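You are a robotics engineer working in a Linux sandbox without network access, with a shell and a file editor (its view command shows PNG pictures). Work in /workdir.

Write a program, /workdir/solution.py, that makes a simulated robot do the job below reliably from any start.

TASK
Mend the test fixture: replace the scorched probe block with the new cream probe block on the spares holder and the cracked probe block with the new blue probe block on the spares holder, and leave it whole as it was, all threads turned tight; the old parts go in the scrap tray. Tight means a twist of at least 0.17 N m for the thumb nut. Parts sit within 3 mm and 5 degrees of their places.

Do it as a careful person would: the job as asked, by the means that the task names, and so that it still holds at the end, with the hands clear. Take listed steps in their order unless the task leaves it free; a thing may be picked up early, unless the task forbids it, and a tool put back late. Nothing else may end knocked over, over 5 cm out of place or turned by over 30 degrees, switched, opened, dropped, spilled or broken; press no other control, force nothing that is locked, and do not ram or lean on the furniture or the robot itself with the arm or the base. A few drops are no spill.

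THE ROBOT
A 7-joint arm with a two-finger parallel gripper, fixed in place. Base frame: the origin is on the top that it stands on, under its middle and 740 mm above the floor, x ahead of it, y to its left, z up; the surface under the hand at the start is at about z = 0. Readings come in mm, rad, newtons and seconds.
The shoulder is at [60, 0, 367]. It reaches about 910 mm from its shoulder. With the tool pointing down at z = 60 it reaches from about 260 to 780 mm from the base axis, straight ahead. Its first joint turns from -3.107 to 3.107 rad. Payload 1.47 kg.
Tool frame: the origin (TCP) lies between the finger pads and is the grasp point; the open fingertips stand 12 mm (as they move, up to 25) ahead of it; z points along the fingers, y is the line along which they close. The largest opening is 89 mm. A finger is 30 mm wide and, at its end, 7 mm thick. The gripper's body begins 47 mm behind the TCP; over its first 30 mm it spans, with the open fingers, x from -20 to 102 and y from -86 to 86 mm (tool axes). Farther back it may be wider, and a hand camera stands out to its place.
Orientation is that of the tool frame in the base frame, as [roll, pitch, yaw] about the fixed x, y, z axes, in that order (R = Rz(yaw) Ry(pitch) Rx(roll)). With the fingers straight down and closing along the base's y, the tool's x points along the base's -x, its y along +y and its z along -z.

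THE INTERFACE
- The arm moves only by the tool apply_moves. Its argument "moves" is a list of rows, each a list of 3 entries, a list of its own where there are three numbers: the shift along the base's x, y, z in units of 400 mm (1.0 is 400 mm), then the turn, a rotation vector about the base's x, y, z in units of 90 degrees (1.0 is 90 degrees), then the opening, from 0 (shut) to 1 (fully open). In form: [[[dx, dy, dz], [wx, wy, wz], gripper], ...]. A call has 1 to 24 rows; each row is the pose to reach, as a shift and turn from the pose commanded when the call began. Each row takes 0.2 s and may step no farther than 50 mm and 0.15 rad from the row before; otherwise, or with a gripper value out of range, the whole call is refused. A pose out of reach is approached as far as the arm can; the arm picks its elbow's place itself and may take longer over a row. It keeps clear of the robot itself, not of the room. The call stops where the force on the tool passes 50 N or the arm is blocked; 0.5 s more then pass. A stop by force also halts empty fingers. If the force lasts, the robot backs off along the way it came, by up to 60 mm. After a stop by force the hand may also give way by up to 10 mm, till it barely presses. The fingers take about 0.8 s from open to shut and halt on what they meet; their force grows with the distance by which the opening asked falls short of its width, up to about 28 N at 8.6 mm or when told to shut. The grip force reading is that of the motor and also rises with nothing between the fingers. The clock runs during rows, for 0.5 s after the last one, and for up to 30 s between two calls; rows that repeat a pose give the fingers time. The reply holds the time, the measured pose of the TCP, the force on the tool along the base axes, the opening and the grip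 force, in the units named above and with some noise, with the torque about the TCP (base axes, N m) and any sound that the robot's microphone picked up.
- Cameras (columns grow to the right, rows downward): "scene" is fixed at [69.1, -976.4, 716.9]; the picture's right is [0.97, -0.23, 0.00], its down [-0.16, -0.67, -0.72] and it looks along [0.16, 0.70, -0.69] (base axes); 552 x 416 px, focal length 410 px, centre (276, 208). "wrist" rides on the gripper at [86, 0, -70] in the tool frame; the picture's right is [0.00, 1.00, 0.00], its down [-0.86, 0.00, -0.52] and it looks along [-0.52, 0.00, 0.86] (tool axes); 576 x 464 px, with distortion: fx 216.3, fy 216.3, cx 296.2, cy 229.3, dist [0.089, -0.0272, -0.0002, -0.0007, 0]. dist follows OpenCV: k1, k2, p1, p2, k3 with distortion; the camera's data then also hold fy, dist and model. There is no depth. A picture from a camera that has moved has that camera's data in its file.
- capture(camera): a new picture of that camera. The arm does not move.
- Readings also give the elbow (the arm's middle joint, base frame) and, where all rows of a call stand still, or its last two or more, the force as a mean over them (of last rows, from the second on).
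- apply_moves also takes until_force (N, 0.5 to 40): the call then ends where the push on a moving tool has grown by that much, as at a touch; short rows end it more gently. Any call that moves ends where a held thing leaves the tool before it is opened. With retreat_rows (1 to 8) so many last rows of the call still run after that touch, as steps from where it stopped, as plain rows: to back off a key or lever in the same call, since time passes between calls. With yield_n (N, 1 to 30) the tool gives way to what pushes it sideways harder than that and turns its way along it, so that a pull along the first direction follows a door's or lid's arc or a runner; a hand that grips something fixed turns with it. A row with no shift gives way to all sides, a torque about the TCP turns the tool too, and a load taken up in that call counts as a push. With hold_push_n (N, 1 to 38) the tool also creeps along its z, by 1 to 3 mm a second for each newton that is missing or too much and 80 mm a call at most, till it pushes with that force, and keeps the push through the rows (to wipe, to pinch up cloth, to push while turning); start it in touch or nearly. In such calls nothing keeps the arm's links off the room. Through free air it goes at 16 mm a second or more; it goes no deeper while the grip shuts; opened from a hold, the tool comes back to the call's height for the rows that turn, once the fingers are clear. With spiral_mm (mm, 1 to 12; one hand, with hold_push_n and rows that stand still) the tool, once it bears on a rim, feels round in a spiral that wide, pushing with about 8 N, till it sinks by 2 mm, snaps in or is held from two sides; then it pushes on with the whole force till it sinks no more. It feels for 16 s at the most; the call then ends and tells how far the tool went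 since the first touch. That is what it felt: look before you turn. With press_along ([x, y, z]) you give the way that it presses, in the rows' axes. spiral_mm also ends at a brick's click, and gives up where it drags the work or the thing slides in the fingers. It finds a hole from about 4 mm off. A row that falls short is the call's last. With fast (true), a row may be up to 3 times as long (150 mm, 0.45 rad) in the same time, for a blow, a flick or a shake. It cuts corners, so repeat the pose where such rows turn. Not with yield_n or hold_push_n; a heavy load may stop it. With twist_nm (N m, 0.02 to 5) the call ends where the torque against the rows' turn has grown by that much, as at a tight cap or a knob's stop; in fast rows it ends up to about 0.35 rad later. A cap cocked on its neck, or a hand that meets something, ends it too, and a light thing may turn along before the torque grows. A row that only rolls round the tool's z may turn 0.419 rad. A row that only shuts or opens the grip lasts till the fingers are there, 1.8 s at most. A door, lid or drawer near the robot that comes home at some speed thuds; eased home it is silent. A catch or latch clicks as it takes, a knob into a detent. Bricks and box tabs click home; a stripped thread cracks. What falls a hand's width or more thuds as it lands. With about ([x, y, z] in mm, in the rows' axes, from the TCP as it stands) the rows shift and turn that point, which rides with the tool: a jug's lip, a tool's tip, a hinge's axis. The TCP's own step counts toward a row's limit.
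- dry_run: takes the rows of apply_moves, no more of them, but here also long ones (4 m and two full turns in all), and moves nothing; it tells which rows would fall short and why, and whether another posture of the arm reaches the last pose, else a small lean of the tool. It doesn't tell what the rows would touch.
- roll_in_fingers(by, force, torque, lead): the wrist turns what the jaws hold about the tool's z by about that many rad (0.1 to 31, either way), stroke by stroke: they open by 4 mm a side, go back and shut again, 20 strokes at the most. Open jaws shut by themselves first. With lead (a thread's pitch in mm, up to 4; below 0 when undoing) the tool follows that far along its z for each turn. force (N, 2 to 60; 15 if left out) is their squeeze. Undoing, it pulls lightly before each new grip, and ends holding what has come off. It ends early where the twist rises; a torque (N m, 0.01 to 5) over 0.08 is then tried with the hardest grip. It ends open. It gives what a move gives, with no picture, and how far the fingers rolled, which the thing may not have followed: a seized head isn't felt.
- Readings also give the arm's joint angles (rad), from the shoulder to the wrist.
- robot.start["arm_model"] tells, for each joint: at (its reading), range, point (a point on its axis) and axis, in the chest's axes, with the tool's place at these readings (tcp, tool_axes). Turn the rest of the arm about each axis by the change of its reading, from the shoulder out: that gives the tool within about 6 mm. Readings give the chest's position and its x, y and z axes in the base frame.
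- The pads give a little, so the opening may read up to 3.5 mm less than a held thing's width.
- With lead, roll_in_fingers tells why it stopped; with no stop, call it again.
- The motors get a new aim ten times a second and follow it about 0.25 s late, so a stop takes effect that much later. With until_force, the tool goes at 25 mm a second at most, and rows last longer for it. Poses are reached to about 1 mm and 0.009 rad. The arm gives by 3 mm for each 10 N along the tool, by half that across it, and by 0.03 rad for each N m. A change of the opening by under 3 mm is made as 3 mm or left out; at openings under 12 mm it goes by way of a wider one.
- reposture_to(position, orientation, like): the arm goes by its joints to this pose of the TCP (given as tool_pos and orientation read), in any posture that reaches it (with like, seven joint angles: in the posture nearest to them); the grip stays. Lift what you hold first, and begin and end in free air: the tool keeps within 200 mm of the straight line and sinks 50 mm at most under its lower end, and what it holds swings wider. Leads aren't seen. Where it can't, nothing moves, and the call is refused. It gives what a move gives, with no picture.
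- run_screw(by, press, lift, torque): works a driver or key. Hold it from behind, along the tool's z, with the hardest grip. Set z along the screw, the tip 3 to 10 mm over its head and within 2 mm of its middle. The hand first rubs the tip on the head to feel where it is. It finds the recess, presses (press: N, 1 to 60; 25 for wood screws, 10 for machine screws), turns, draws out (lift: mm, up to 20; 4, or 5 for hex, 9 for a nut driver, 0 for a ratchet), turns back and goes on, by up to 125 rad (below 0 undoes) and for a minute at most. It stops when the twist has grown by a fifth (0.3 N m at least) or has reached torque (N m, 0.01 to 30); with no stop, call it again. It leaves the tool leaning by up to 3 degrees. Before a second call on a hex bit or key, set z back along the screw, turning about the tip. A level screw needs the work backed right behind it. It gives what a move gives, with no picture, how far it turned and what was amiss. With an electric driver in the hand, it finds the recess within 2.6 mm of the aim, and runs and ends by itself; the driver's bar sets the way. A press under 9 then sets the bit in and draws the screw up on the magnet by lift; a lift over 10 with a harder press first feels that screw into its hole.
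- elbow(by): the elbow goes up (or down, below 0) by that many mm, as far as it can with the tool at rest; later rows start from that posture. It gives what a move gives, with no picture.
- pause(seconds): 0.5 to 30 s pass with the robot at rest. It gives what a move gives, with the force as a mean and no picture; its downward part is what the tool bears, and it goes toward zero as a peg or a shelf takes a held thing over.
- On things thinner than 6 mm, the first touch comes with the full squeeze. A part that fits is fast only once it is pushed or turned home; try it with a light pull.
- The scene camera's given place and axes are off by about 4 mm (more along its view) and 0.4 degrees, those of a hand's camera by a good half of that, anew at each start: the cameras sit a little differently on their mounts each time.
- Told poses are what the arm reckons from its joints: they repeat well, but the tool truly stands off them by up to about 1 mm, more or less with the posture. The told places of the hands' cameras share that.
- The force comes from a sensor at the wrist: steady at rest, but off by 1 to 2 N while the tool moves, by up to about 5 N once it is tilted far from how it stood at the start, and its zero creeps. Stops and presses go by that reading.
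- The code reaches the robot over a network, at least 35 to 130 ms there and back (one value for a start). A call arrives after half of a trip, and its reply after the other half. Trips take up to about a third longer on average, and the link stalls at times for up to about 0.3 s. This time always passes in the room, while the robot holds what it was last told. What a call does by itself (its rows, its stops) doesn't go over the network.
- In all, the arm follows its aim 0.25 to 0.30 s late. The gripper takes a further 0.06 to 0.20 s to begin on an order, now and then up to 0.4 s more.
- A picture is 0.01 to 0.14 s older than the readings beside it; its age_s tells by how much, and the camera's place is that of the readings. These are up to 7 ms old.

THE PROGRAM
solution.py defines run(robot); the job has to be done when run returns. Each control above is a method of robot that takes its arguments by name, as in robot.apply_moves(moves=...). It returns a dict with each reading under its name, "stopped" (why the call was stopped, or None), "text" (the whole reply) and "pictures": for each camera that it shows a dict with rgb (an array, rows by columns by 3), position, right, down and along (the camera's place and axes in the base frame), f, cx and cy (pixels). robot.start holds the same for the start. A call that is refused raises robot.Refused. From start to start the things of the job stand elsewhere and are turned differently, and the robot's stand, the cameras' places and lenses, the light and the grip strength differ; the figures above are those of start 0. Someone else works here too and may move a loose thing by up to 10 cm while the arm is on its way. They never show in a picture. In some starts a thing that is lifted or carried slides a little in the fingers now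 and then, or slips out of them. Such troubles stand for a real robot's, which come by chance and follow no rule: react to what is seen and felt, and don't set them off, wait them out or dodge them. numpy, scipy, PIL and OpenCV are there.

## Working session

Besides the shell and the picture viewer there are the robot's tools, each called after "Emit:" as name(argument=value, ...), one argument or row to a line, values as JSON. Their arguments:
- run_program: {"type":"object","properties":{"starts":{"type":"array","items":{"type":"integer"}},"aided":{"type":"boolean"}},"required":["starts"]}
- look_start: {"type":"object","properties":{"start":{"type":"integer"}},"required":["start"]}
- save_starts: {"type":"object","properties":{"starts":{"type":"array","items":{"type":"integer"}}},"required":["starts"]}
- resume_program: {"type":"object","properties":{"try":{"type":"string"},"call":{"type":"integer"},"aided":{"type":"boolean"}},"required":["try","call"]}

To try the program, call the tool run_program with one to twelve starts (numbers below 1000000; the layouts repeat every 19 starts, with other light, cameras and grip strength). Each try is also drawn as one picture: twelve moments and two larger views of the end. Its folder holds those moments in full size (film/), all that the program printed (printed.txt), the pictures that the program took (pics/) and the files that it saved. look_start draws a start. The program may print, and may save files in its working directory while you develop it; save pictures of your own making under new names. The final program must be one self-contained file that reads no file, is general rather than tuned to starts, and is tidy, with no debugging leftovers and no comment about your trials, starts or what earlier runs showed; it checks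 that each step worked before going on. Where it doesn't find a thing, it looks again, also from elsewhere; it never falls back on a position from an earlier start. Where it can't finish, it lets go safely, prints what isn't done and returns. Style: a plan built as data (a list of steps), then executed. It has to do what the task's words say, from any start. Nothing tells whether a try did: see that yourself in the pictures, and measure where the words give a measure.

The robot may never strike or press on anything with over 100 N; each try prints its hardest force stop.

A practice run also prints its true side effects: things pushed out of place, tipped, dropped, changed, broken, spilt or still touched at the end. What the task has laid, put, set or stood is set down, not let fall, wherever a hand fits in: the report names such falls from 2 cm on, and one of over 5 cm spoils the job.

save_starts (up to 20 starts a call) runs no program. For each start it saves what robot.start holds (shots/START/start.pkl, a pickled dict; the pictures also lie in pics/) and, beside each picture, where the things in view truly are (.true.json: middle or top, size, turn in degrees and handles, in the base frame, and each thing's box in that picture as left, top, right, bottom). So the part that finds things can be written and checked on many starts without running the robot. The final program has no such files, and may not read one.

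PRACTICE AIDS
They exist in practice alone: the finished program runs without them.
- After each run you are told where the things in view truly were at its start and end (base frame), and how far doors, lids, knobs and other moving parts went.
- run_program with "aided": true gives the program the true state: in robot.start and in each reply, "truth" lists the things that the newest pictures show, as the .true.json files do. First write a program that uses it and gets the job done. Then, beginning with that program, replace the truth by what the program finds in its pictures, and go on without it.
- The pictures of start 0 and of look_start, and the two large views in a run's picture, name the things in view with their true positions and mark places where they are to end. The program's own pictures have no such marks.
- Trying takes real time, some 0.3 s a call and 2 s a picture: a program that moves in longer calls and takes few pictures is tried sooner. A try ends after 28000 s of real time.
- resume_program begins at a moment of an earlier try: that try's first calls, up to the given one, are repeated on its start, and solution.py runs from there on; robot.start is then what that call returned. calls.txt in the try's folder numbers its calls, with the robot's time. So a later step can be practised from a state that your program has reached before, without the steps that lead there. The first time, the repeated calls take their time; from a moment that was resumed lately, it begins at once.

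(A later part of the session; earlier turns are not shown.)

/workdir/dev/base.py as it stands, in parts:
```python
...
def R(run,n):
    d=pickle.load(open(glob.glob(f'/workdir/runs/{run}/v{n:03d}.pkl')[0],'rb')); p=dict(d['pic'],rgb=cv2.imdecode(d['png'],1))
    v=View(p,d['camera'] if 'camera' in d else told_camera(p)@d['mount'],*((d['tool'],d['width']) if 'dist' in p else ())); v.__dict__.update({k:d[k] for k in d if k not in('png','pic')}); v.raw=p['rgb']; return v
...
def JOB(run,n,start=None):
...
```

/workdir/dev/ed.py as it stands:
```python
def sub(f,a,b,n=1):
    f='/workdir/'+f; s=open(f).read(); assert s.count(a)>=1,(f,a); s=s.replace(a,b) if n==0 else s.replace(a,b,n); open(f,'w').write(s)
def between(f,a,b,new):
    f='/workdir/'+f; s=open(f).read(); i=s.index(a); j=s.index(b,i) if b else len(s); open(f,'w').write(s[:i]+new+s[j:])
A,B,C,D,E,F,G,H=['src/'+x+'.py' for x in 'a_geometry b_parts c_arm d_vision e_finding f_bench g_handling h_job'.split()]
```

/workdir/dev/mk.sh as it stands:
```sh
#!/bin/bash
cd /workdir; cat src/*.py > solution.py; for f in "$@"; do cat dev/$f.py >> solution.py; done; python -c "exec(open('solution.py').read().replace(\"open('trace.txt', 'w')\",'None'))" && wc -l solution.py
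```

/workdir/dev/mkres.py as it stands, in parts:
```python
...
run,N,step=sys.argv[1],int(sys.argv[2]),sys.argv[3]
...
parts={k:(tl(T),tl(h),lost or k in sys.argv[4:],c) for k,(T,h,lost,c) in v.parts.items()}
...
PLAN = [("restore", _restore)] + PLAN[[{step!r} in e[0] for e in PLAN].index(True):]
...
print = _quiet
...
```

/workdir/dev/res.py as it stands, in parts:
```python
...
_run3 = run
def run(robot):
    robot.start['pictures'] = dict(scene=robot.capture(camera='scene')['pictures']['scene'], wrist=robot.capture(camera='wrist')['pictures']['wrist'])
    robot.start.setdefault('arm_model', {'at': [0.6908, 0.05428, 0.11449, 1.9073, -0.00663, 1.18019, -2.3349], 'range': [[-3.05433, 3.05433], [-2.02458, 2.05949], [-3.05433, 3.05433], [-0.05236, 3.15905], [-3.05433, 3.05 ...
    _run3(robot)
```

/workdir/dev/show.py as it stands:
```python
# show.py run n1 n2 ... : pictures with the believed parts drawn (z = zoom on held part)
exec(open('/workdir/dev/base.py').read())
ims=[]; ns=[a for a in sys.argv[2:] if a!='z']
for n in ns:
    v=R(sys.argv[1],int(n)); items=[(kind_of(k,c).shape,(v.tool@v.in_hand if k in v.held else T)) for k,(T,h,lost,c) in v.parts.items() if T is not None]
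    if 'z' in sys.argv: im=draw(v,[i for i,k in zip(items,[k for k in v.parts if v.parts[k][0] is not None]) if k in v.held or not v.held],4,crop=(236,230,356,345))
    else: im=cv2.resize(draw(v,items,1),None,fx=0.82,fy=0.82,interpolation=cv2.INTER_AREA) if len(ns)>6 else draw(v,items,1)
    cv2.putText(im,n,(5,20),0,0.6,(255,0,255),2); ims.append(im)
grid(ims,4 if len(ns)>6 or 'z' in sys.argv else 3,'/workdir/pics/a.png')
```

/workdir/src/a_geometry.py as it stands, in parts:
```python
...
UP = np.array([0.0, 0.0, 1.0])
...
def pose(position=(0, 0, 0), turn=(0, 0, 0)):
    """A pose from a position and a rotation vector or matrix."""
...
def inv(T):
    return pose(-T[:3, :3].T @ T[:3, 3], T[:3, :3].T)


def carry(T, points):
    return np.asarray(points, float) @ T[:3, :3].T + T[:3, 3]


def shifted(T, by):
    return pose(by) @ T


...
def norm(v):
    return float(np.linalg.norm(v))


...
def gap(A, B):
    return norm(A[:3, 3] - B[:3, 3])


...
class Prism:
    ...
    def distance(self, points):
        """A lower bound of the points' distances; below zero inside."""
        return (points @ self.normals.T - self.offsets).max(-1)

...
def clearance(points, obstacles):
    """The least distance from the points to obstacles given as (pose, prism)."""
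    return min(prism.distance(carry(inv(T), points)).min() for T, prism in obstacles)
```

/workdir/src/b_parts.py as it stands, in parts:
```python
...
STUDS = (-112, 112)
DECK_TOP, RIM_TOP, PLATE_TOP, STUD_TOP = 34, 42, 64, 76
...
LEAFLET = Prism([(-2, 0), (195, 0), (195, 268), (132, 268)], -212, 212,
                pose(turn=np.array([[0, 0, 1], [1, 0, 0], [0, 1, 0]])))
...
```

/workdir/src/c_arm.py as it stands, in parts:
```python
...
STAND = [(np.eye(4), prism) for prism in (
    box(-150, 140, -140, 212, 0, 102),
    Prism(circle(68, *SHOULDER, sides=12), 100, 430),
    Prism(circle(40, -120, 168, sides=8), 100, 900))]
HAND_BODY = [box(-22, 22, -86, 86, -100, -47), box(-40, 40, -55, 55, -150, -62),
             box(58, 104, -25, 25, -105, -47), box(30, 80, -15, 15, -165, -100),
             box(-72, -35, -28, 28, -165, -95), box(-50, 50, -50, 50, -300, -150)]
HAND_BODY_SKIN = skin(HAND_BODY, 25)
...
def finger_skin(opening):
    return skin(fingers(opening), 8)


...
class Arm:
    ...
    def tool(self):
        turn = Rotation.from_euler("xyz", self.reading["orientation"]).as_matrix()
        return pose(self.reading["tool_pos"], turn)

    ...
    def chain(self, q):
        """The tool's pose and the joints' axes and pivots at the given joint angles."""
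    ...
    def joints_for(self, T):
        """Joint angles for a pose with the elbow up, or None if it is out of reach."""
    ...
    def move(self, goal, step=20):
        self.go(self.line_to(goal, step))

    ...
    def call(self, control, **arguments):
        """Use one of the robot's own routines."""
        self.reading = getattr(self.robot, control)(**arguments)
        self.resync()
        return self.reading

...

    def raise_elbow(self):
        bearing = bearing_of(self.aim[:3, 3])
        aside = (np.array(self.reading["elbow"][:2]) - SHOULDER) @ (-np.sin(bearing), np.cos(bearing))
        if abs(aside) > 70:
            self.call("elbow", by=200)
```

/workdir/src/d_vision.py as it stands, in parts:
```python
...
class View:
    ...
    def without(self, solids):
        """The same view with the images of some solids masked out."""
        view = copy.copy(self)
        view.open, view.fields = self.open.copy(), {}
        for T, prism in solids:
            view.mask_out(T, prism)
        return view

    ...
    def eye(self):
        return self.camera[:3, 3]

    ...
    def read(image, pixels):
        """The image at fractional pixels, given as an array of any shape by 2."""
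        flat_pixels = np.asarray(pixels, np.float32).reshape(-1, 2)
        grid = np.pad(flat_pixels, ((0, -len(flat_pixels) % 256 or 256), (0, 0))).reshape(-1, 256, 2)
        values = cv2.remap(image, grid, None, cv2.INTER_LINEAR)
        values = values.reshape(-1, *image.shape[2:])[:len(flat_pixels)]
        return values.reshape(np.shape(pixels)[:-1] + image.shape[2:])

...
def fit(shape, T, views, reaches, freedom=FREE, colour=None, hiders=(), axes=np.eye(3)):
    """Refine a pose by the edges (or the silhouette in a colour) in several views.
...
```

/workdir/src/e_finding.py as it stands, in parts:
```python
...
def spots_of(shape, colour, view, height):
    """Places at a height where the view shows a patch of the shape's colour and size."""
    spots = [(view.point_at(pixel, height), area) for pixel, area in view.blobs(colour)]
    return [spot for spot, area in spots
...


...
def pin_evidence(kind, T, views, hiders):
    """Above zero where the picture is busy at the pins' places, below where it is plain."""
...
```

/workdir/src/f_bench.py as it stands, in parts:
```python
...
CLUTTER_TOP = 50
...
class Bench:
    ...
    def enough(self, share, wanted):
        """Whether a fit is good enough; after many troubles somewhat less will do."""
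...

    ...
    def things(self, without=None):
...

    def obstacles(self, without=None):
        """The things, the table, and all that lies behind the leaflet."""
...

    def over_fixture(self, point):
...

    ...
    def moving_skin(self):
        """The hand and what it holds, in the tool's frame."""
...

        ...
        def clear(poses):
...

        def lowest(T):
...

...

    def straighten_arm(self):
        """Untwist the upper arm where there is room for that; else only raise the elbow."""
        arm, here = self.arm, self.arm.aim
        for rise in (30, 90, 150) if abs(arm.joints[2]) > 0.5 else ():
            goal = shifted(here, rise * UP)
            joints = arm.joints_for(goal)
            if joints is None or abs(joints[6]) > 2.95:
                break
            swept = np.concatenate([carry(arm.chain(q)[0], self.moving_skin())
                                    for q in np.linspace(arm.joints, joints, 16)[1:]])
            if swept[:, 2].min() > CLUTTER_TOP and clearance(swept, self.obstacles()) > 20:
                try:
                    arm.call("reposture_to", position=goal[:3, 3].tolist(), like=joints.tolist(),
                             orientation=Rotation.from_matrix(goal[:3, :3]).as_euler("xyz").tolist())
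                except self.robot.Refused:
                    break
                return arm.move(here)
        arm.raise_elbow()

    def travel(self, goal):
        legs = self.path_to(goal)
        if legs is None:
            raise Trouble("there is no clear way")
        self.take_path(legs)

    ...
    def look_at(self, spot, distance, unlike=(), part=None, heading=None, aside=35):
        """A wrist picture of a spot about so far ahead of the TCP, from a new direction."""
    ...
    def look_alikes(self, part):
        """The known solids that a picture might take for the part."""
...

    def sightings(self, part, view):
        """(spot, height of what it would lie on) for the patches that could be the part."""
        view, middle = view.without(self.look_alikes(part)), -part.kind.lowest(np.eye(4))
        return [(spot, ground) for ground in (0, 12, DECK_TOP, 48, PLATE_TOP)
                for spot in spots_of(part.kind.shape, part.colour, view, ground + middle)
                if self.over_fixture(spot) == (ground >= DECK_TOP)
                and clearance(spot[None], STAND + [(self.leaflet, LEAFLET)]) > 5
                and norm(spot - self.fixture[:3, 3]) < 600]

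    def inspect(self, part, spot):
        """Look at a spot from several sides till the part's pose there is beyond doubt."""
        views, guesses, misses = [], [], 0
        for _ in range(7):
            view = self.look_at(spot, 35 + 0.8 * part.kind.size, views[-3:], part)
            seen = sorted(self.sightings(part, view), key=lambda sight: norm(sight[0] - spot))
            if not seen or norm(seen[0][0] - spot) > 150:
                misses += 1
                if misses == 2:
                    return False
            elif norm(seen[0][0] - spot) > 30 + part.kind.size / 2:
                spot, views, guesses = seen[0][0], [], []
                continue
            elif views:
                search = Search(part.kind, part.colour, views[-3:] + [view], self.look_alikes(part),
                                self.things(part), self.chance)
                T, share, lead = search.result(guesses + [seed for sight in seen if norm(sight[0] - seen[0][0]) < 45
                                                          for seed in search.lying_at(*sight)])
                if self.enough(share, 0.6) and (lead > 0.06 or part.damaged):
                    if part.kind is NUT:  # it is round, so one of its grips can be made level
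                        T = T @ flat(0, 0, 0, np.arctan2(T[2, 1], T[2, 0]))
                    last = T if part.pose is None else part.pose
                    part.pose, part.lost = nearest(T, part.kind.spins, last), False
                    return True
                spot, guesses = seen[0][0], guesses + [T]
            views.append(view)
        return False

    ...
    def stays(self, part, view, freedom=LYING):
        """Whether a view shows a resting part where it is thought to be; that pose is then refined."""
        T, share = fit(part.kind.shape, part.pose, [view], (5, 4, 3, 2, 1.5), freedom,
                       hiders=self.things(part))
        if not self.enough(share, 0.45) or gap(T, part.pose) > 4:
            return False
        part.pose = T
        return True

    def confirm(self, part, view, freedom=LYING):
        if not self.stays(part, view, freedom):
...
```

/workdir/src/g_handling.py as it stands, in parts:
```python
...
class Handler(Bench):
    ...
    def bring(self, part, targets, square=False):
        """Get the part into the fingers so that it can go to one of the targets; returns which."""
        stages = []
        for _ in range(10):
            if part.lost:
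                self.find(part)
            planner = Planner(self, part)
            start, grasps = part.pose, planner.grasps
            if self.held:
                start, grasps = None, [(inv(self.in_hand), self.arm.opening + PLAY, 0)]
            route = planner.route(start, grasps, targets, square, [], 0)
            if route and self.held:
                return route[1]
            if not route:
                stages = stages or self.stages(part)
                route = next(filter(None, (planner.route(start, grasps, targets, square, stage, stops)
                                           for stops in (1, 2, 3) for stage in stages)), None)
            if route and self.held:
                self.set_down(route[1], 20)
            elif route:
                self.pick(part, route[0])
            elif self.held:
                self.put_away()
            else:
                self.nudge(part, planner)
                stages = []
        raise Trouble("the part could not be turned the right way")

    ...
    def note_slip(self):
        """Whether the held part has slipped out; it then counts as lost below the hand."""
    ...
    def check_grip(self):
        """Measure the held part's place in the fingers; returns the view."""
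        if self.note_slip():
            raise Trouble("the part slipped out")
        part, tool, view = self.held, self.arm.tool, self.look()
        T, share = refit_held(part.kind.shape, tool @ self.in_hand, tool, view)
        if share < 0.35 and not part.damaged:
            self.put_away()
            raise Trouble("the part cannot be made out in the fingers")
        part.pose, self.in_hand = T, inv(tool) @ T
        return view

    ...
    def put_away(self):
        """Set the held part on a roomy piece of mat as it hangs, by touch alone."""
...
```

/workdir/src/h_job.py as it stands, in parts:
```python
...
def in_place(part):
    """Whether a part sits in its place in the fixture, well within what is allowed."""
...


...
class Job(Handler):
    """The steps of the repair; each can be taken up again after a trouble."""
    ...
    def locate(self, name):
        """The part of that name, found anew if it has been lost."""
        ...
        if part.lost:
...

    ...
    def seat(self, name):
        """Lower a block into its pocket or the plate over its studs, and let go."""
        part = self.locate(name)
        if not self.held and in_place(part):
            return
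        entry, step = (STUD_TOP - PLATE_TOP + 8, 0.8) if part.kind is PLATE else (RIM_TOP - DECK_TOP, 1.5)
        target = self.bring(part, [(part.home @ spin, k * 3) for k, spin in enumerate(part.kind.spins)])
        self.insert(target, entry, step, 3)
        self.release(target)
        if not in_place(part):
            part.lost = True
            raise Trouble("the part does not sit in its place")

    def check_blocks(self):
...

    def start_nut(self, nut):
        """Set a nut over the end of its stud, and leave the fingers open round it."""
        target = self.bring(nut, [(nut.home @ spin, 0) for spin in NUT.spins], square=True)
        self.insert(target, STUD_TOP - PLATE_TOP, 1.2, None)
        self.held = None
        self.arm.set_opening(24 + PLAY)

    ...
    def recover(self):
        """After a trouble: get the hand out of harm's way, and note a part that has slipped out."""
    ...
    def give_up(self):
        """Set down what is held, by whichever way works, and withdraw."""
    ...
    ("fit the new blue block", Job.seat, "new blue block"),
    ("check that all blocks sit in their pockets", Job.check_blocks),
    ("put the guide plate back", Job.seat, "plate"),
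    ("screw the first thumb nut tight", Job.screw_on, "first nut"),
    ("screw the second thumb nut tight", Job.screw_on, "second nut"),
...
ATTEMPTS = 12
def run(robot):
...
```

View /workdir/pics/a.png

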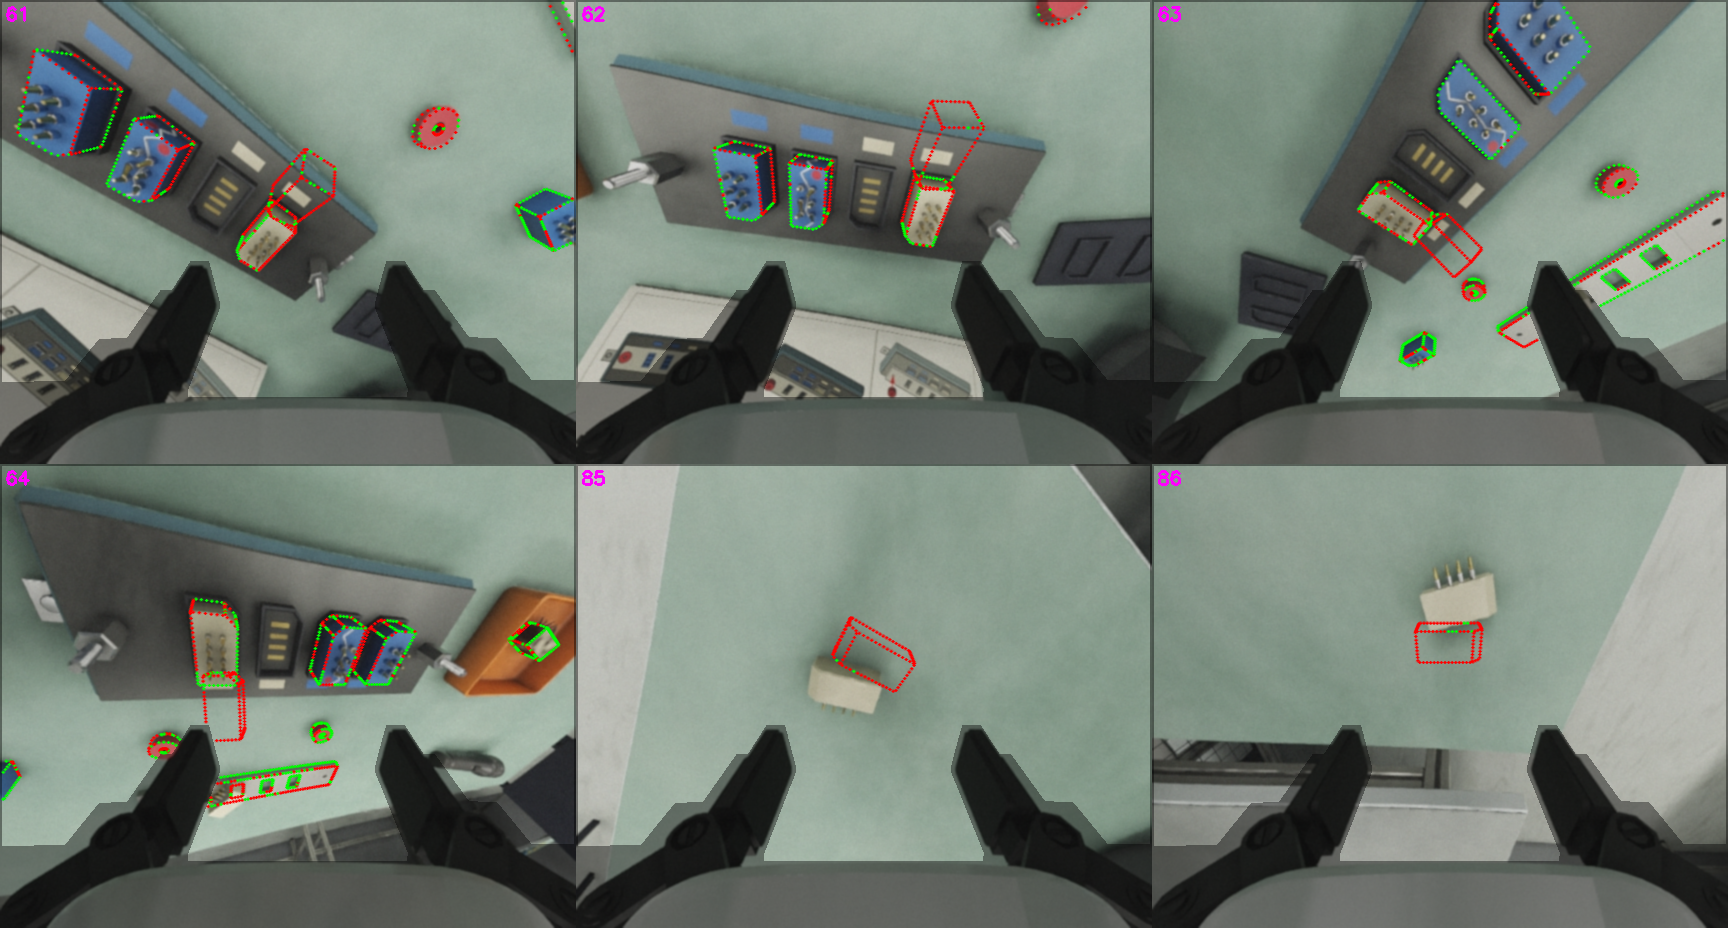

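```bash
cd /workdir; cat > /tmp/e.py <<'EOF'
exec(open('/workdir/dev/ed.py').read())
between(F,'''    def straighten_arm(self):''','''    def travel(self, goal):''','''    def straighten_arm(self):
        """Untwist the arm where there is room for that; else only raise the elbow."""
        arm, here = self.arm, self.arm.aim
        for rise in (30, 90, 150) if arm.twisted() else ():
            goal = shifted(here, rise * UP)
            joints = arm.joints_for(goal)
            if joints is None or abs(joints[6]) > 3.0:
                continue
            swept = np.concatenate([carry(arm.chain(q)[0], self.moving_skin())
                                    for q in np.linspace(arm.joints, joints, 16)[1:]])
            if swept[:, 2].min() > CLUTTER_TOP and clearance(swept, self.obstacles()) > 20:
                try:
                    arm.call("reposture_to", position=goal[:3, 3].tolist(), like=joints.tolist(),
                             orientation=Rotation.from_matrix(goal[:3, :3]).as_euler("xyz").tolist())
                except self.robot.Refused:
                    continue
                arm.missed = []
                return arm.move(here)
        arm.raise_elbow()

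''')
sub(C,'''    def raise_elbow(self):''','''    def twisted(self):
        """Whether the upper arm is rolled far aside, or the forearm or wrist is near its stop."""
        return bool(np.any(np.abs(self.joints[2::2]) > (0.5, 2.7, 2.98)))

    def raise_elbow(self):''')
between(F,'''        view, middle = view.without(self.look_alikes(part))''','''    def inspect(self''','''        view, middle = view.without(self.look_alikes(part)), -part.kind.lowest(np.eye(4))
        last = (self.fixture if part.pose is None else part.pose)[:3, 3]
        return [(spot, ground) for ground in (0, 12, DECK_TOP, 48, PLATE_TOP)
                for spot in spots_of(part.kind.shape, part.colour, view, ground + middle)
                if self.over_fixture(spot) == (ground >= DECK_TOP)
                and clearance(spot[None], STAND + [(self.leaflet, LEAFLET)]) > 5
                and (norm(spot - self.fixture[:3, 3]) < 600 or norm(spot - last) < 350)]

''')
between(F,'''        T, share = fit(part.kind.shape, part.pose, [view], (5, 4, 3, 2, 1.5), freedom,''','''        part.pose = T
        return True

    def confirm''','''        things = self.things(part)
        T, share = fit(part.kind.shape, part.pose, [view], (5, 4, 3, 2, 1.5), freedom, hiders=things)
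        rolled = not part.damaged and pin_evidence(part.kind, T, [view], things) < -0.15
        if rolled or not self.enough(share, 0.45) or gap(T, part.pose) > 4:
            return False
''')
sub(G,'''        stages = []
        for _ in range(10):
''','''        if self.held not in (None, part):
            self.put_away()
        stages = []
        for _ in range(10):
''')
sub(H,'''        if not self.held and in_place(part):
            return
        entry''','''        if self.held is not part and in_place(part):
            return
        entry''')
sub(H,'''    def start_nut(self, nut):''','''    def put_plate_back(self):
        """Before each try with the plate, see that all blocks sit in their pockets."""
        plate = self.locate("plate")
        if self.held is not plate and not self.over_fixture(plate.pose[:3, 3]):
            self.check_blocks()
        self.seat("plate")

    def start_nut(self, nut):''')
sub(H,'''    ("check that all blocks sit in their pockets", Job.check_blocks),
    ("put the guide plate back", Job.seat, "plate"),
''','''    ("put the guide plate back", Job.put_plate_back),
''')
sub(H,'''            self.note_slip()
        arm.raise_elbow()
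''','''            self.note_slip()
        self.straighten_arm()
''')
between(H,'''def run(robot):''',None,'''def carry_out(job, title, step, *arguments):
    """Try one step of the plan till it works; after a trouble the next try begins with a recovery."""
    for attempt in range(ATTEMPTS):
        job.variety = 0.4 * max(0, attempt - 1)
        for action in [job.recover] * (attempt > 0) + [functools.partial(step, job, *arguments)]:
            pass
''')
EOF
echo
```

```text
(no output)
```

```bash
cd /workdir; python - <<'EOF'
s=open('/tmp/e.py').read()
s=s[:s.index("between(H,'''def run(robot):'''")].replace("                arm.missed = []\n","")
s+='''
between(H,"""    def give_up(self):""","""PLAN = [""","""    def give_up(self):
        \\"\\"\\"Set down what is held, by whichever way works, and withdraw.\\"\\"\\"
        for way in (self.recover, self.put_away, self.let_go_here, self.stand_clear):
            try:
                self.note_slip()
                if self.held or way in (self.recover, self.stand_clear):
                    way()
            except (Trouble, self.robot.Refused) as trouble:
                print(f"Trouble while withdrawing: {trouble}")


""")
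sub(H,"""        self.look_at(carry(self.fixture, (0, -60, 0)), 280)
""","""        if self.fixture is not None:
            self.look_at(carry(self.fixture, (0, -60, 0)), 280)
""")
between(H,"""def run(robot):""",None,"""def carry_out(job, title, step, *arguments):
    \\"\\"\\"Try a step till it works, ever less choosily; a try after a trouble begins with a recovery.\\"\\"\\"
    for attempt in range(ATTEMPTS):
        job.variety = 0.4 * max(0, attempt - 1)
        if attempt % 3 == 0:
            job.arm.missed.clear()
        try:
            if attempt:
                job.recover()
            step(job, *arguments)
        except (Trouble, job.robot.Refused) as trouble:
            print(f"Trouble ({title}): {trouble}")
        else:
            print(f"Done: {title}")
            return True
    return False


def run(robot):
    job = Job(robot)
    for index, entry in enumerate(PLAN):
        if not carry_out(job, *entry):
            job.give_up()
            print("Not done: " + "; ".join(title for title, *_ in PLAN[index:]))
            return
    print("The fixture is mended.")
""")
'''
exec(s)
EOF
grep -n "74[5-9]\.\|75[0-9]\." runs/037_start78/calls.txt | grep -v "^[0-9]*:7[45][0-9] " | head; grep " 106[0-2]\.\| 105[0-9]\." runs/037_start73/calls.txt; grep " 92[3-6]\." runs/037_start77/calls.txt; python dev/mkres.py 037_start78 67 "put the guide plate"; dev/mk.sh trace res
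```

```text
290:290 746.1 s apply_moves
291:291 747.9 s apply_moves
292:292 748.0 s capture
293:293 752.9 s apply_moves
294:294 757.5 s apply_moves
295:295 759.1 s apply_moves
921:921 1746.7 s apply_moves
922:922 1748.3 s apply_moves
923:923 1750.5 s apply_moves
924:924 1750.5 s capture
412 1050.1 s apply_moves
413 1052.3 s apply_moves
414 1052.4 s capture
415 1057.3 s apply_moves
416 1060.3 s apply_moves
417 1061.9 s pause
351 924.3 s apply_moves
352 925.8 s pause
1908 solution.py
```

Emit:
resume_program(
  try="037_start78",
  call=292,
  aided=true,
)

```text
start 78: the program ran to its end; ended at 1579 s after 352 calls; force stops 0; side effects: none; picture: runs/038_start78/film.png
truly, at the start (base frame, mm): cream probe block middle [389.0, 50.0, 51.0], turned -45.0 degrees; cream probe block middle [269.0, 156.0, 19.0], turned 1.0 degrees; blue probe block middle [190.0, 34.0, 23.0], turned -34.0 degrees; blue probe block middle [474.0, -35.0, 51.0], turned -45.0 degrees; guide plate middle [431.0, 7.0, 60.0], turned -45.0 degrees; thumb nut middle [352.0, 86.0, 72.0], turned -45.0 degrees; thumb nut middle [511.0, -72.0, 72.0], turned -45.0 degrees; scorched probe block middle [417.0, 21.0, 51.0], turned -45.0 degrees; cracked probe block middle [445.0, -7.0, 51.0], turned -45.0 degrees; scrap top [622.0, -184.0, 4.0], turned -45.0 degrees; torch middle [537.0, -424.0, 22.0], turned -58.0 degrees; scrap tray middle [622.0, -184.0, 18.0], turned -45.0 degrees
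truly, at the end (base frame, mm): cream probe block middle [389.0, 50.0, 51.0], turned -45.0 degrees; cream probe block middle [417.0, 21.0, 51.0], turned -45.0 degrees; blue probe block middle [446.0, -7.0, 51.0], turned -45.0 degrees; blue probe block middle [474.0, -35.0, 51.0], turned -45.0 degrees; guide plate middle [432.0, 7.0, 60.0], turned -45.0 degrees; thumb nut middle [352.0, 86.0, 72.0], turned -76.0 degrees; thumb nut middle [511.0, -72.0, 72.0], turned -55.0 degrees; scorched probe block middle [641.0, -201.0, 21.0], turned -47.0 degrees; cracked probe block middle [605.0, -145.0, 21.0], turned -71.0 degrees; scrap top [622.0, -184.0, 4.0], turned -45.0 degrees; spares holder middle [221.0, 100.0, 6.0], turned -74.0 degrees; scrap tray middle [622.0, -184.0, 18.0], turned -45.0 degrees; leaflet middle [715.0, 139.0, 133.0], turned -43.0 degrees
The fixture is mended.
clock 1578.8 pictures 65
```

```bash
cd /workdir; head -40 runs/038_start78/trace.txt | grep -v "call pause\|set_opening" | cut -c1-150; python dev/mkres.py 037_start73 93 "screw the second"; grep -n "held" dev/mkres.py; cat >> dev/res.py <<EOF
_restore0 = _restore
def _restore(self):
    _restore0(self); self.held = self.parts['second nut']; self.arm.opening = 14
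    self.in_hand = np.array($(python -c "
exec(open('dev/base.py').read()); print(R('037_start73',94).in_hand.tolist())"))
PLAN[0] = ("restore", _restore)
EOF
dev/mk.sh trace res
```

```text
[748 p2] Done: restore
[761 p2] call reposture_to  z 155.8 w 88.8 j [0.073, 0.087, 0.003, 2.503, -0.002, 0.553, 2.484] None {} 
[767 p4] confirm [-59.4  -0.7  45. ] yaw -0.4 tilt 0.0 d [-0.1 -1.   0. ] share 0.70
[767 p4] confirm [59.6 -0.5 45. ] yaw -0.5 tilt 0.0 d [-0.7 -0.   0. ] share 0.85
[767 p4] confirm [-19.9  -0.9  45. ] yaw -1.5 tilt 0.0 d [-0.6  0.   0. ] share 0.68
[767 p4] confirm [21.3 -0.3 45. ] yaw -0.6 tilt 0.0 d [ 0.3  0.5 -0. ] share 0.58
[767 p4] Trouble (put the guide plate back): the part is not where it was expected
[780 p6] result blue n2 s18 [18.1 -0.3 49.6] yaw -4.3 tilt 60.0 share 0.72 lead 0.19 (3.8s)
[780 p6] route stops 0 w 44 grasp [15.3 -0.  26.6] to [20. -0. 45.] yaw -0.0 tilt 0.0 
[790 p7] confirm [18.1  0.4 49.6] yaw -4.2 tilt 60.0 d [ 0.5  0.4 -0. ] share 0.79
[793 p7] feel True short [-0.  -0.2 -0.4] F [-0.2, -0.1, 0.7] M [0.06, 0.02, 0.01]  
[797 p7] feel True short [ 0.3  0.3 -0.2] F [0.1, 0.2, 0.1] M [0.0, 0.04, -0.03]  
[797 p8] refit_held d [0.1 0.  0.1] [-0.  0.  0.] share 0.87 kept 0.87 at [18.2  0.7 75.4] yaw -4.3 tilt 59.9 
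[797 p8] route stops 0 w 44 grasp [15.2  0.  26.6] to [20. -0. 45.] yaw -0.0 tilt 0.0 
[801 p9] refit_held d [0.1 0.  0.1] [ 0.  0. -0.] share 0.76 kept 0.76 at [19.7 -0.2 58.2] yaw -0.0 tilt 0.1 
[806 p9] feel False short [ 1.  -0.6  2.9] F [-0.2, 0.3, 1.7] M [-0.1, -0.02, -0.05] stopped in row 3: the force on the tool changed by 
[810 p10] refit_held d [0. 0. 0.] [ 0.  0. -0.] share 0.69 kept 0.69 at [20.   0.2 58.8] yaw -0.2 tilt 0.3 
[814 p10] feel False short [ 1.1 -0.7  3.2] F [0.2, 0.4, 1.5] M [-0.11, 0.01, -0.02] stopped in row 3: the force on the tool changed by 
[818 p11] refit_held d [-0.  0. -0.] [-0. -0.  0.] share 0.56 kept 0.56 at [21.2 -0.2 57.3] yaw 0.1 tilt 0.1 
[822 p11] feel False short [-0.4  0.4  3.2] F [-0.3, 0.1, 1.7] M [-0.06, 0.03, -0.07] stopped in row 3: the force on the tool changed by 
[826 p12] refit_held d [-0.1  0.   0. ] [ 0.  0. -0.] share 0.71 kept 0.71 at [18.   0.  58.1] yaw 0.1 tilt 0.1 
[829 p12] feel False short [0.  0.2 6.4] F [0.3, 0.3, 0.7] M [-0.08, 0.0, 0.03] stopped in row 3: the force on the tool changed by 
[833 p13] refit_held d [-0.1  0.  -0.1] [-0. -0.  0.] share 0.76 kept 0.76 at [20.4  1.7 58.3] yaw -0.2 tilt 0.3 
[837 p13] feel False short [ 0.1 -0.8  4.9] F [-0.3, -0.7, 1.4] M [-0.09, 0.06, 0.05] stopped in row 3: the force on the tool changed by 
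[841 p14] refit_held d [-0.1  0.   0. ] [-0. -0.  0.] share 0.75 kept 0.75 at [19.2 -1.4 57.7] yaw -0.2 tilt 0.2 
[845 p14] feel False short [ 1.5 -0.2  3.4] F [0.2, 0.1, 1.7] M [-0.04, 0.01, -0.02] stopped in row 3: the force on the tool changed by 
[849 p15] refit_held d [-0.  0. -0.] [-0. -0.  0.] share 0.66 kept 0.66 at [21.1  1.8 57.7] yaw -0.2 tilt 0.2 
[853 p15] feel False short [-0.2 -1.   4.3] F [-0.1, 0.0, 1.5] M [-0.07, 0.02, 0.03] stopped in row 2: the force on the tool changed by 
[856 p16] refit_held d [0.  0.  0.1] [-0. -0.  0.] share 0.71 kept 0.71 at [18.8 -1.1 58.4] yaw -0.1 tilt 0.2 
[860 p16] feel False short [-0.   0.1  6.3] F [0.1, 0.1, 1.2] M [-0.04, 0.02, 0.03] stopped in row 3: the force on the tool changed by 
[864 p17] refit_held d [-4.4  0.   4. ] [-0.  -1.8  0. ] share 0.73 kept 0.55 at [15.9 -1.6 56.7] yaw -0.0 tilt 1.8 
[868 p17] feel False short [ 0.3 -0.1  5. ] F [0.0, 0.1, 1.6] M [-0.04, 0.0, 0.03] stopped in row 3: the force on the tool changed by 
[872 p18] refit_held d [0.6 0.  5.1] [-0.  17.1  0. ] share 0.71 kept 0.55 at [16.7  0.9 53.4] yaw -0.0 tilt 17.0 
[872 p18] Trouble (put the guide plate back): the part has slid too far in the fingers
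[877 p18] route stops 0 None 
1913 solution.py
```

Emit:
resume_program(
  try="037_start73",
  call=414,
  aided=true,
)

```text
start 73: the program ran to its end; ended at 1474 s after 284 calls; force stops 0; side effects: none; picture: runs/039_start73/film.png
truly, at the start (base frame, mm): cream probe block middle [390.0, 260.0, 51.0], turned 0.0 degrees; cream probe block middle [269.0, 391.0, 17.0], turned 175.0 degrees; blue probe block middle [99.0, 376.0, 17.0], turned 158.0 degrees; blue probe block middle [510.0, 260.0, 51.0], turned 0.0 degrees; guide plate middle [450.0, 260.0, 60.0], turned 0.0 degrees; thumb nut middle [338.0, 260.0, 72.0], turned 0.0 degrees; thumb nut middle [562.0, 260.0, 72.0], turned 0.0 degrees; scorched probe block middle [430.0, 260.0, 51.0], turned 0.0 degrees; cracked probe block middle [470.0, 260.0, 51.0], turned 0.0 degrees; scrap top [720.0, 260.0, 4.0], turned 0.0 degrees; spares holder middle [185.0, 260.0, 6.0], turned 0.0 degrees
truly, at the end (base frame, mm): cream probe block middle [390.0, 260.0, 51.0], turned 0.0 degrees; cream probe block middle [430.0, 260.0, 51.0], turned 0.0 degrees; blue probe block middle [470.0, 260.0, 51.0], turned 0.0 degrees; blue probe block middle [510.0, 260.0, 51.0], turned 0.0 degrees; guide plate middle [451.0, 260.0, 60.0], turned 0.0 degrees; thumb nut middle [338.0, 260.0, 72.0], turned -15.0 degrees; thumb nut middle [496.0, 135.0, 8.0], turned 7.0 degrees; scorched probe block middle [697.0, 261.0, 21.0], turned 0.0 degrees; cracked probe block middle [740.0, 261.0, 21.0], turned -28.0 degrees; scrap top [720.0, 260.0, 4.0], turned 0.0 degrees; leaflet middle [526.0, 489.0, 133.0], turned -6.0 degrees; spares holder middle [185.0, 260.0, 6.0], turned 0.0 degrees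; scrap tray middle [720.0, 260.0, 18.0], turned 0.0 degrees
Not done: lay the guide plate aside; tell the damaged blocks from the sound ones; put the scorched block in the scrap tray; fit the new cream block; put the cracked block in the scrap tray; fit the new blue block; put the guide plate back; screw the first thumb nut tight; screw the second thumb nut tight; check that the scorched block lies in the tray; check that the cracked block lies in the tray; take the hand away
clock 1473.6 pictures 70
```

```bash
cd /workdir; sed -n 41,75p runs/038_start78/trace.txt | grep -v "call pause\|set_opening" | cut -c1-150; python dev/show.py 038_start78 7 8 9 10 11 17 
```

```text
[877 p20] route stops 1 w 44 grasp [30.9  0.2 25.4] to [-311.4  272.5   11. ] yaw -0.0 tilt 90.0 
[884 p20] call elbow 200 z 133.6 w 44.0 j [1.237, 0.763, -0.065, 1.616, -0.705, 1.22, 2.386] None {} 
[886 p21] refit_held d [-0.2  0.  -0.1] [ 0.   0.1 -0. ] share 0.80 kept 0.80 at [-313.1  272.3   31.5] yaw 167.7 tilt 90.4 
[891 p21] feel True short [-0.5  0.8  0.2] F [-0.3, 0.3, 0.0] M [0.0, 0.01, -0.01]  
[894 p22] confirm [-314.5  272.9   11. ] yaw 0.0 tilt 90.0 d [-1.9  2.5  0. ] share 0.44
[894 p22] route stops 0 w 44 grasp [19.1  0.  28.3] to [20. -0. 45.] yaw -0.0 tilt 0.0 
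[904 p23] confirm [-318.1  272.7   11. ] yaw 0.0 tilt 90.0 d [-2.6  2.4 -0. ] share 0.85
[907 p23] feel True short [-0.   0.1  0. ] F [-0.1, 0.1, 0.6] M [0.03, 0.03, 0.0]  
[911 p23] feel True short [ 0.2  0.2 -0.2] F [0.0, 0.3, 0.2] M [0.0, 0.05, -0.02]  
[911 p24] refit_held d [-0.2  0.  -0.1] [ 0.  -0.1 -0. ] share 0.85 kept 0.85 at [-317.9  273.1   37. ] yaw 167.9 tilt 90.1 
[911 p24] route stops 0 w 44 grasp [19.  -0.1 28.5] to [20. -0. 45.] yaw -0.0 tilt 0.0 
[918 p24] call reposture_to  z 222.2 w 44.0 j [-0.33, 0.653, 0.019, 1.616, 0.412, 1.84, -2.763] None {} 
[921 p25] refit_held d [0.1 0.  0.1] [-0. -0. -0.] share 0.91 kept 0.91 at [20.  -0.  57.9] yaw -0.4 tilt 0.2 
[924 p25] feel True short [-0.5 -0.2  0.2] F [-0.5, -0.2, 0.7] M [-0.15, -0.06, 0.08]  
[926 p25] feel True short [ 0.  -0.3  4. ] F [-0.4, 0.1, 1.9] M [-0.16, -0.03, 0.07] stopped in row 4: the force on the tool changed by 
[929 p26] confirm [20.4 -0.4 45. ] yaw -0.5 tilt 0.0 d [ 0.1 -0.6 -0. ] share 0.76
[943 p26] call reposture_to  z 172.8 w 88.8 j [0.328, -0.014, -0.293, 2.564, -0.007, 0.592, 2.443] None {} 
[948 p28] confirm [-59.2  -0.9  45. ] yaw -0.3 tilt 0.0 d [-0.  -0.3  0. ] share 0.75
[948 p28] confirm [59.7 -0.7 45. ] yaw -0.8 tilt 0.0 d [-0.  -0.2  0. ] share 0.81
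[948 p28] confirm [-19.6  -1.2  45. ] yaw -1.0 tilt 0.0 d [ 0.  -0.4  0. ] share 0.69
[948 p28] confirm [20.6 -0.9 45. ] yaw 0.7 tilt 0.0 d [-0.3 -0.5  0. ] share 0.77
[948 p28] route stops 0 w 50 grasp [ 0.  -0.  21.1] to [ 0. -0. 60.] yaw -0.0 tilt 0.0 
[953 p29] confirm [  40.6 -225.2    4. ] yaw -0.2 tilt 0.0 d [ 0.1 -0.2 -0. ] share 0.86
[956 p29] feel True short [0.5 0.1 0. ] F [0.1, 0.1, 0.7] M [-0.01, 0.02, 0.0]  
[960 p29] feel True short [0.2 0.2 0.1] F [0.1, -0.1, -1.6] M [0.0, 0.02, -0.01]  
[960 p30] refit_held d [-0.3  0.   0.2] [-0.   0.3 -0. ] share 0.74 kept 0.74 at [  40.1 -224.9   29.9] yaw -0.3 tilt 0.3 
[960 p30] route stops 0 w 50 grasp [ 0.6 -0.1 21.3] to [ 0. -0. 60.] yaw -0.0 tilt 0.0 
[965 p31] refit_held d [-0.1  0.   0. ] [ 0.   0.1 -0. ] share 0.82 kept 0.82 at [-0.3  0.2 85.5] yaw 0.2 tilt 0.2 
[968 p31] feel True short [-0.1 -0.3  0.2] F [-0.3, 0.1, -1.3] M [-0.01, -0.05, 0.0]  
[970 p31] feel True short [ 0.8 -0.1  3. ] F [-0.8, -1.3, 5.3] M [0.0, 0.03, 0.02]  
```

View /workdir/pics/a.png

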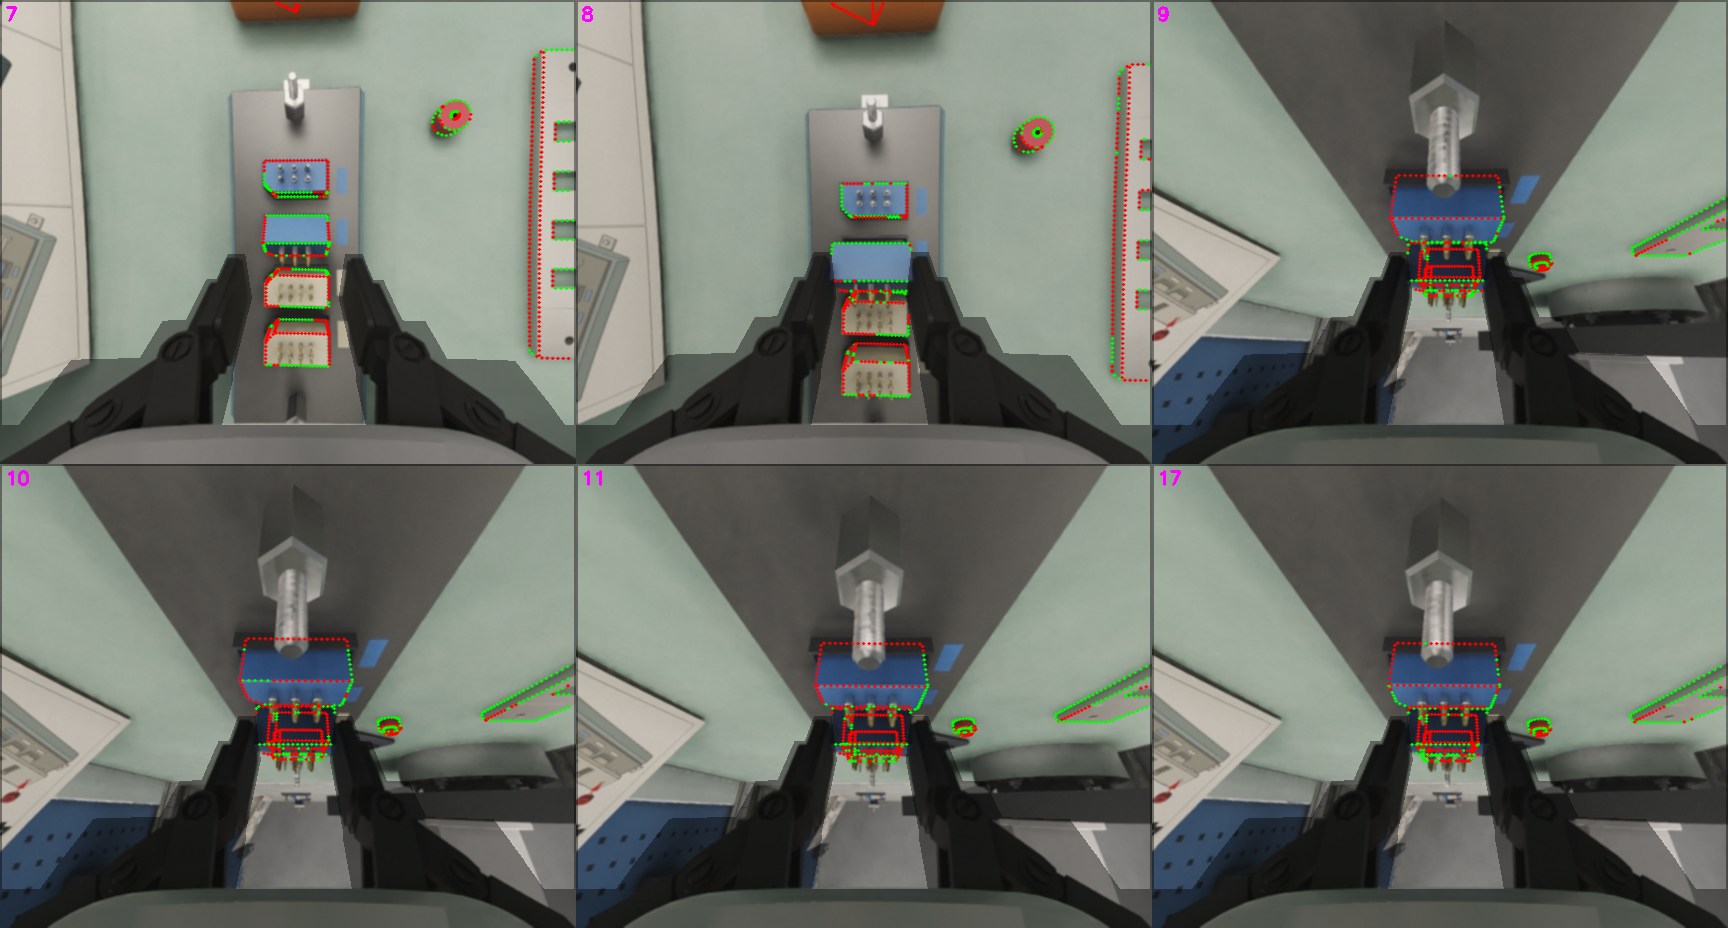

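```bash
cd /workdir; cat > /tmp/t.py <<'EOF'
exec(open('/workdir/dev/base.py').read())
for n in (9,10,11,12,25):
    j,v=JOB('038_start78',n); T=shifted(v.tool,-8*UP)
    tips=carry(j.fixture,[(x,0,STUD_TOP) for x in STUDS]); loc=carry(inv(T),tips)
    print(n,loc.round(1).tolist(),[round(p.distance(loc).min(),1) for p in HAND_BODY], round(clearance(carry(T,HAND_BODY_SKIN),j.obstacles(j.held)),1), round(clearance(carry(T,finger_skin(44)),j.obstacles(j.held)),1))
print(len(HAND_BODY_SKIN))
EOF
python /tmp/t.py
```

```text
9 [[-126.4, 0.2, 74.6], [67.2, -0.3, -38.0]] [np.float64(45.2), np.float64(27.2), np.float64(9.0), np.float64(62.0), np.float64(102.2), np.float64(112.0)] 12.1 5.8
10 [[-126.5, 0.9, 74.9], [67.4, -0.4, -37.1]] [np.float64(45.4), np.float64(27.4), np.float64(9.9), np.float64(62.9), np.float64(102.4), np.float64(112.9)] 12.3 5.6
11 [[-128.1, -0.1, 74.5], [65.5, -0.2, -38.1]] [np.float64(43.5), np.float64(25.5), np.float64(8.9), np.float64(61.9), np.float64(100.5), np.float64(111.9)] 11.4 4.3
12 [[-125.1, 0.2, 73.6], [68.6, 0.1, -38.9]] [np.float64(46.6), np.float64(28.6), np.float64(8.1), np.float64(61.1), np.float64(103.6), np.float64(111.1)] 10.4 6.8
25 [[73.9, -0.8, 131.9], [-38.6, 0.9, -61.9]] [np.float64(16.6), np.float64(0.1), np.float64(96.6), np.float64(68.6), np.float64(33.1), np.float64(88.1)] 9.0 6.8
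300
```

```bash
cd /workdir; sed -i "s/'screw the second' in e/'second thumb nut tight' in e/" dev/res.py; grep -c "second thumb nut tight" dev/res.py; dev/mk.sh trace res; grep " 106[0-2]\." runs/037_start73/calls.txt
```

```text
1
1913 solution.py
416 1060.3 s apply_moves
417 1061.9 s pause
```

Emit:
resume_program(
  try="037_start73",
  call=416,
  aided=true,
)

```text
start 73: the program ran to its end; ended at 1152 s after 120 calls; force stops 0; side effects: none; picture: runs/040_start73/film.png
truly, at the start (base frame, mm): cream probe block middle [390.0, 260.0, 51.0], turned 0.0 degrees; cream probe block middle [269.0, 391.0, 17.0], turned 175.0 degrees; blue probe block middle [99.0, 376.0, 17.0], turned 158.0 degrees; blue probe block middle [510.0, 260.0, 51.0], turned 0.0 degrees; guide plate middle [450.0, 260.0, 60.0], turned 0.0 degrees; thumb nut middle [338.0, 260.0, 72.0], turned 0.0 degrees; thumb nut middle [562.0, 260.0, 72.0], turned 0.0 degrees; scorched probe block middle [430.0, 260.0, 51.0], turned 0.0 degrees; cracked probe block middle [470.0, 260.0, 51.0], turned 0.0 degrees; scrap top [720.0, 260.0, 4.0], turned 0.0 degrees; spares holder middle [185.0, 260.0, 6.0], turned 0.0 degrees
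truly, at the end (base frame, mm): cream probe block middle [390.0, 260.0, 51.0], turned 0.0 degrees; cream probe block middle [430.0, 260.0, 51.0], turned 0.0 degrees; blue probe block middle [470.0, 260.0, 51.0], turned 0.0 degrees; blue probe block middle [510.0, 260.0, 51.0], turned 0.0 degrees; guide plate middle [451.0, 261.0, 60.0], turned 0.0 degrees; thumb nut middle [338.0, 260.0, 72.0], turned -15.0 degrees; thumb nut middle [508.0, 52.0, 8.0], turned -50.0 degrees; scorched probe block middle [697.0, 261.0, 21.0], turned 0.0 degrees; cracked probe block middle [740.0, 261.0, 21.0], turned -28.0 degrees; scrap top [720.0, 260.0, 4.0], turned 0.0 degrees; leaflet middle [526.0, 489.0, 133.0], turned -6.0 degrees; spares holder middle [185.0, 260.0, 6.0], turned 0.0 degrees; scrap tray middle [720.0, 260.0, 18.0], turned 0.0 degrees
Not done: screw the second thumb nut tight; check that the scorched block lies in the tray; check that the cracked block lies in the tray; take the hand away
clock 1151.9 pictures 29
```

```bash
cd /workdir; head -30 runs/040_start73/trace.txt | grep -v "call pause\|set_opening" | cut -c1-150
```

```text
[1060 p2] Done: restore
[1060 p2] route stops 0 None 
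[1060 p4] route stops 1 w 24 grasp [  9.4 -16.4  11.5] to [ 105.7 -185.4   10. ] yaw -45.0 tilt 0.0 
[1062 p4] follow {} it ended elsewhere at [  49.1 -177.4  121.2] yaw -28.2 tilt 141.2 w 22.0 
[1062 p4] Trouble (screw the second thumb nut tight): a move did not arrive: it ended elsewhere
[1069 p4] call elbow 200 z 151.1 w 22.0 j [-1.018, 0.768, 0.976, 2.089, -3.046, -0.337, -3.026] None {} 
[1069 p4] route stops 0 None 
[1069 p6] route stops 1 w 24 grasp [  9.4 -16.4  11.5] to [  45.7 -185.5   10. ] yaw -45.0 tilt 0.0 
[1070 p6] follow {} it ended elsewhere at [  49.2 -177.2  149.5] yaw -26.2 tilt 140.9 w 22.0 
[1070 p6] Trouble (screw the second thumb nut tight): a move did not arrive: it ended elsewhere
[1073 p6] call elbow 200 z 149.5 w 22.0 j [-1.021, 0.784, 0.981, 2.082, -3.067, -0.34, -3.053] None {} 
[1073 p6] route stops 0 None 
[1073 p8] route stops 1 w 24 grasp [  9.4 -16.4  11.5] to [  30.7 -185.5   10. ] yaw -0.0 tilt 0.0 
[1075 p8] follow {} it ended elsewhere at [  49.9 -176.6  149.2] yaw -25.7 tilt 140.9 w 22.0 
[1075 p8] Trouble (screw the second thumb nut tight): a move did not arrive: it ended elsewhere
[1078 p8] call elbow 200 z 149.2 w 22.0 j [-1.014, 0.789, 0.979, 2.073, -3.07, -0.349, -3.056] None {} 
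[1078 p8] route stops 0 None 
[1078 p10] route stops 1 w 24 grasp [  9.4 -16.4  11.5] to [  45.7 -200.5   10. ] yaw -0.0 tilt 0.0 
[1079 p10] follow {} it ended elsewhere at [  49.1 -175.5  150.3] yaw -25.7 tilt 141.6 w 22.0 
[1079 p10] Trouble (screw the second thumb nut tight): a move did not arrive: it ended elsewhere
[1082 p10] call elbow 200 z 150.3 w 22.0 j [-1.005, 0.77, 0.974, 2.079, -3.067, -0.346, -3.047] None {} 
[1082 p10] route stops 0 None 
[1082 p12] route stops 1 w 24 grasp [  9.4 -16.4  11.5] to [  60.7 -185.4   10. ] yaw -45.0 tilt 0.0 
[1084 p12] follow {} it ended elsewhere at [  50.  -174.9  150.3] yaw -25.2 tilt 141.6 w 22.0 
[1084 p12] Trouble (screw the second thumb nut tight): a move did not arrive: it ended elsewhere
```

```bash
cd /workdir; cat > /tmp/t.py <<'EOF'
exec(open('/workdir/dev/base.py').read())
j,v=JOB('040_start73',6); arm=j.arm; print(arm.joints, arm.twisted(), v.tool[:3,3])
for rise in (30,90,150,220,300):
    goal=shifted(arm.aim,rise*UP); q=arm.joints_for(goal)
    if q is None: print(rise,None); continue
    Ts=[arm.chain(x)[0] for x in np.linspace(arm.joints,q,16)[1:]]
    sw=np.concatenate([carry(T,j.moving_skin()) for T in Ts])
    print(rise,q,sw[:,2].min(),clearance(sw,j.obstacles()))
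print(np.array([T[:3,3] for T in Ts]).round())
EOF
python /tmp/t.py
```

```text
[-1.02  0.77  0.98  2.09 -3.05 -0.34 -3.03] True [498.4  83.4 151.1]
30 [ 0.05  0.09  0.    2.51  1.38  0.55 -0.71] 104.43971699029453 80.74833208361315
90 [ 0.03 -0.09  0.    2.53  1.15  0.61 -0.45] 126.77066427726736 85.69273394150261
150 [-0.   -0.22  0.    2.5   0.96  0.71 -0.23] 127.42715811847202 96.35128118154768
220 [-0.03 -0.33  0.    2.42  0.8   0.85 -0.04] 128.84448395220733 97.5130951823343
300 [-0.07 -0.39  0.    2.26  0.7   1.03  0.12] 131.10693263614664 99.66818570582521
[[527.  92. 163.]
 [558.  90. 176.]
 [589.  77. 190.]
 [615.  56. 207.]
 [634.  29. 226.]
 [645.  -0. 248.]
 [645. -28. 271.]
 [635. -51. 293.]
 [619. -65. 312.]
 [597. -69. 329.]
 [574. -59. 344.]
 [552. -38. 360.]
 [532.  -4. 380.]
 [515.  37. 409.]
 [498.  82. 451.]]
```

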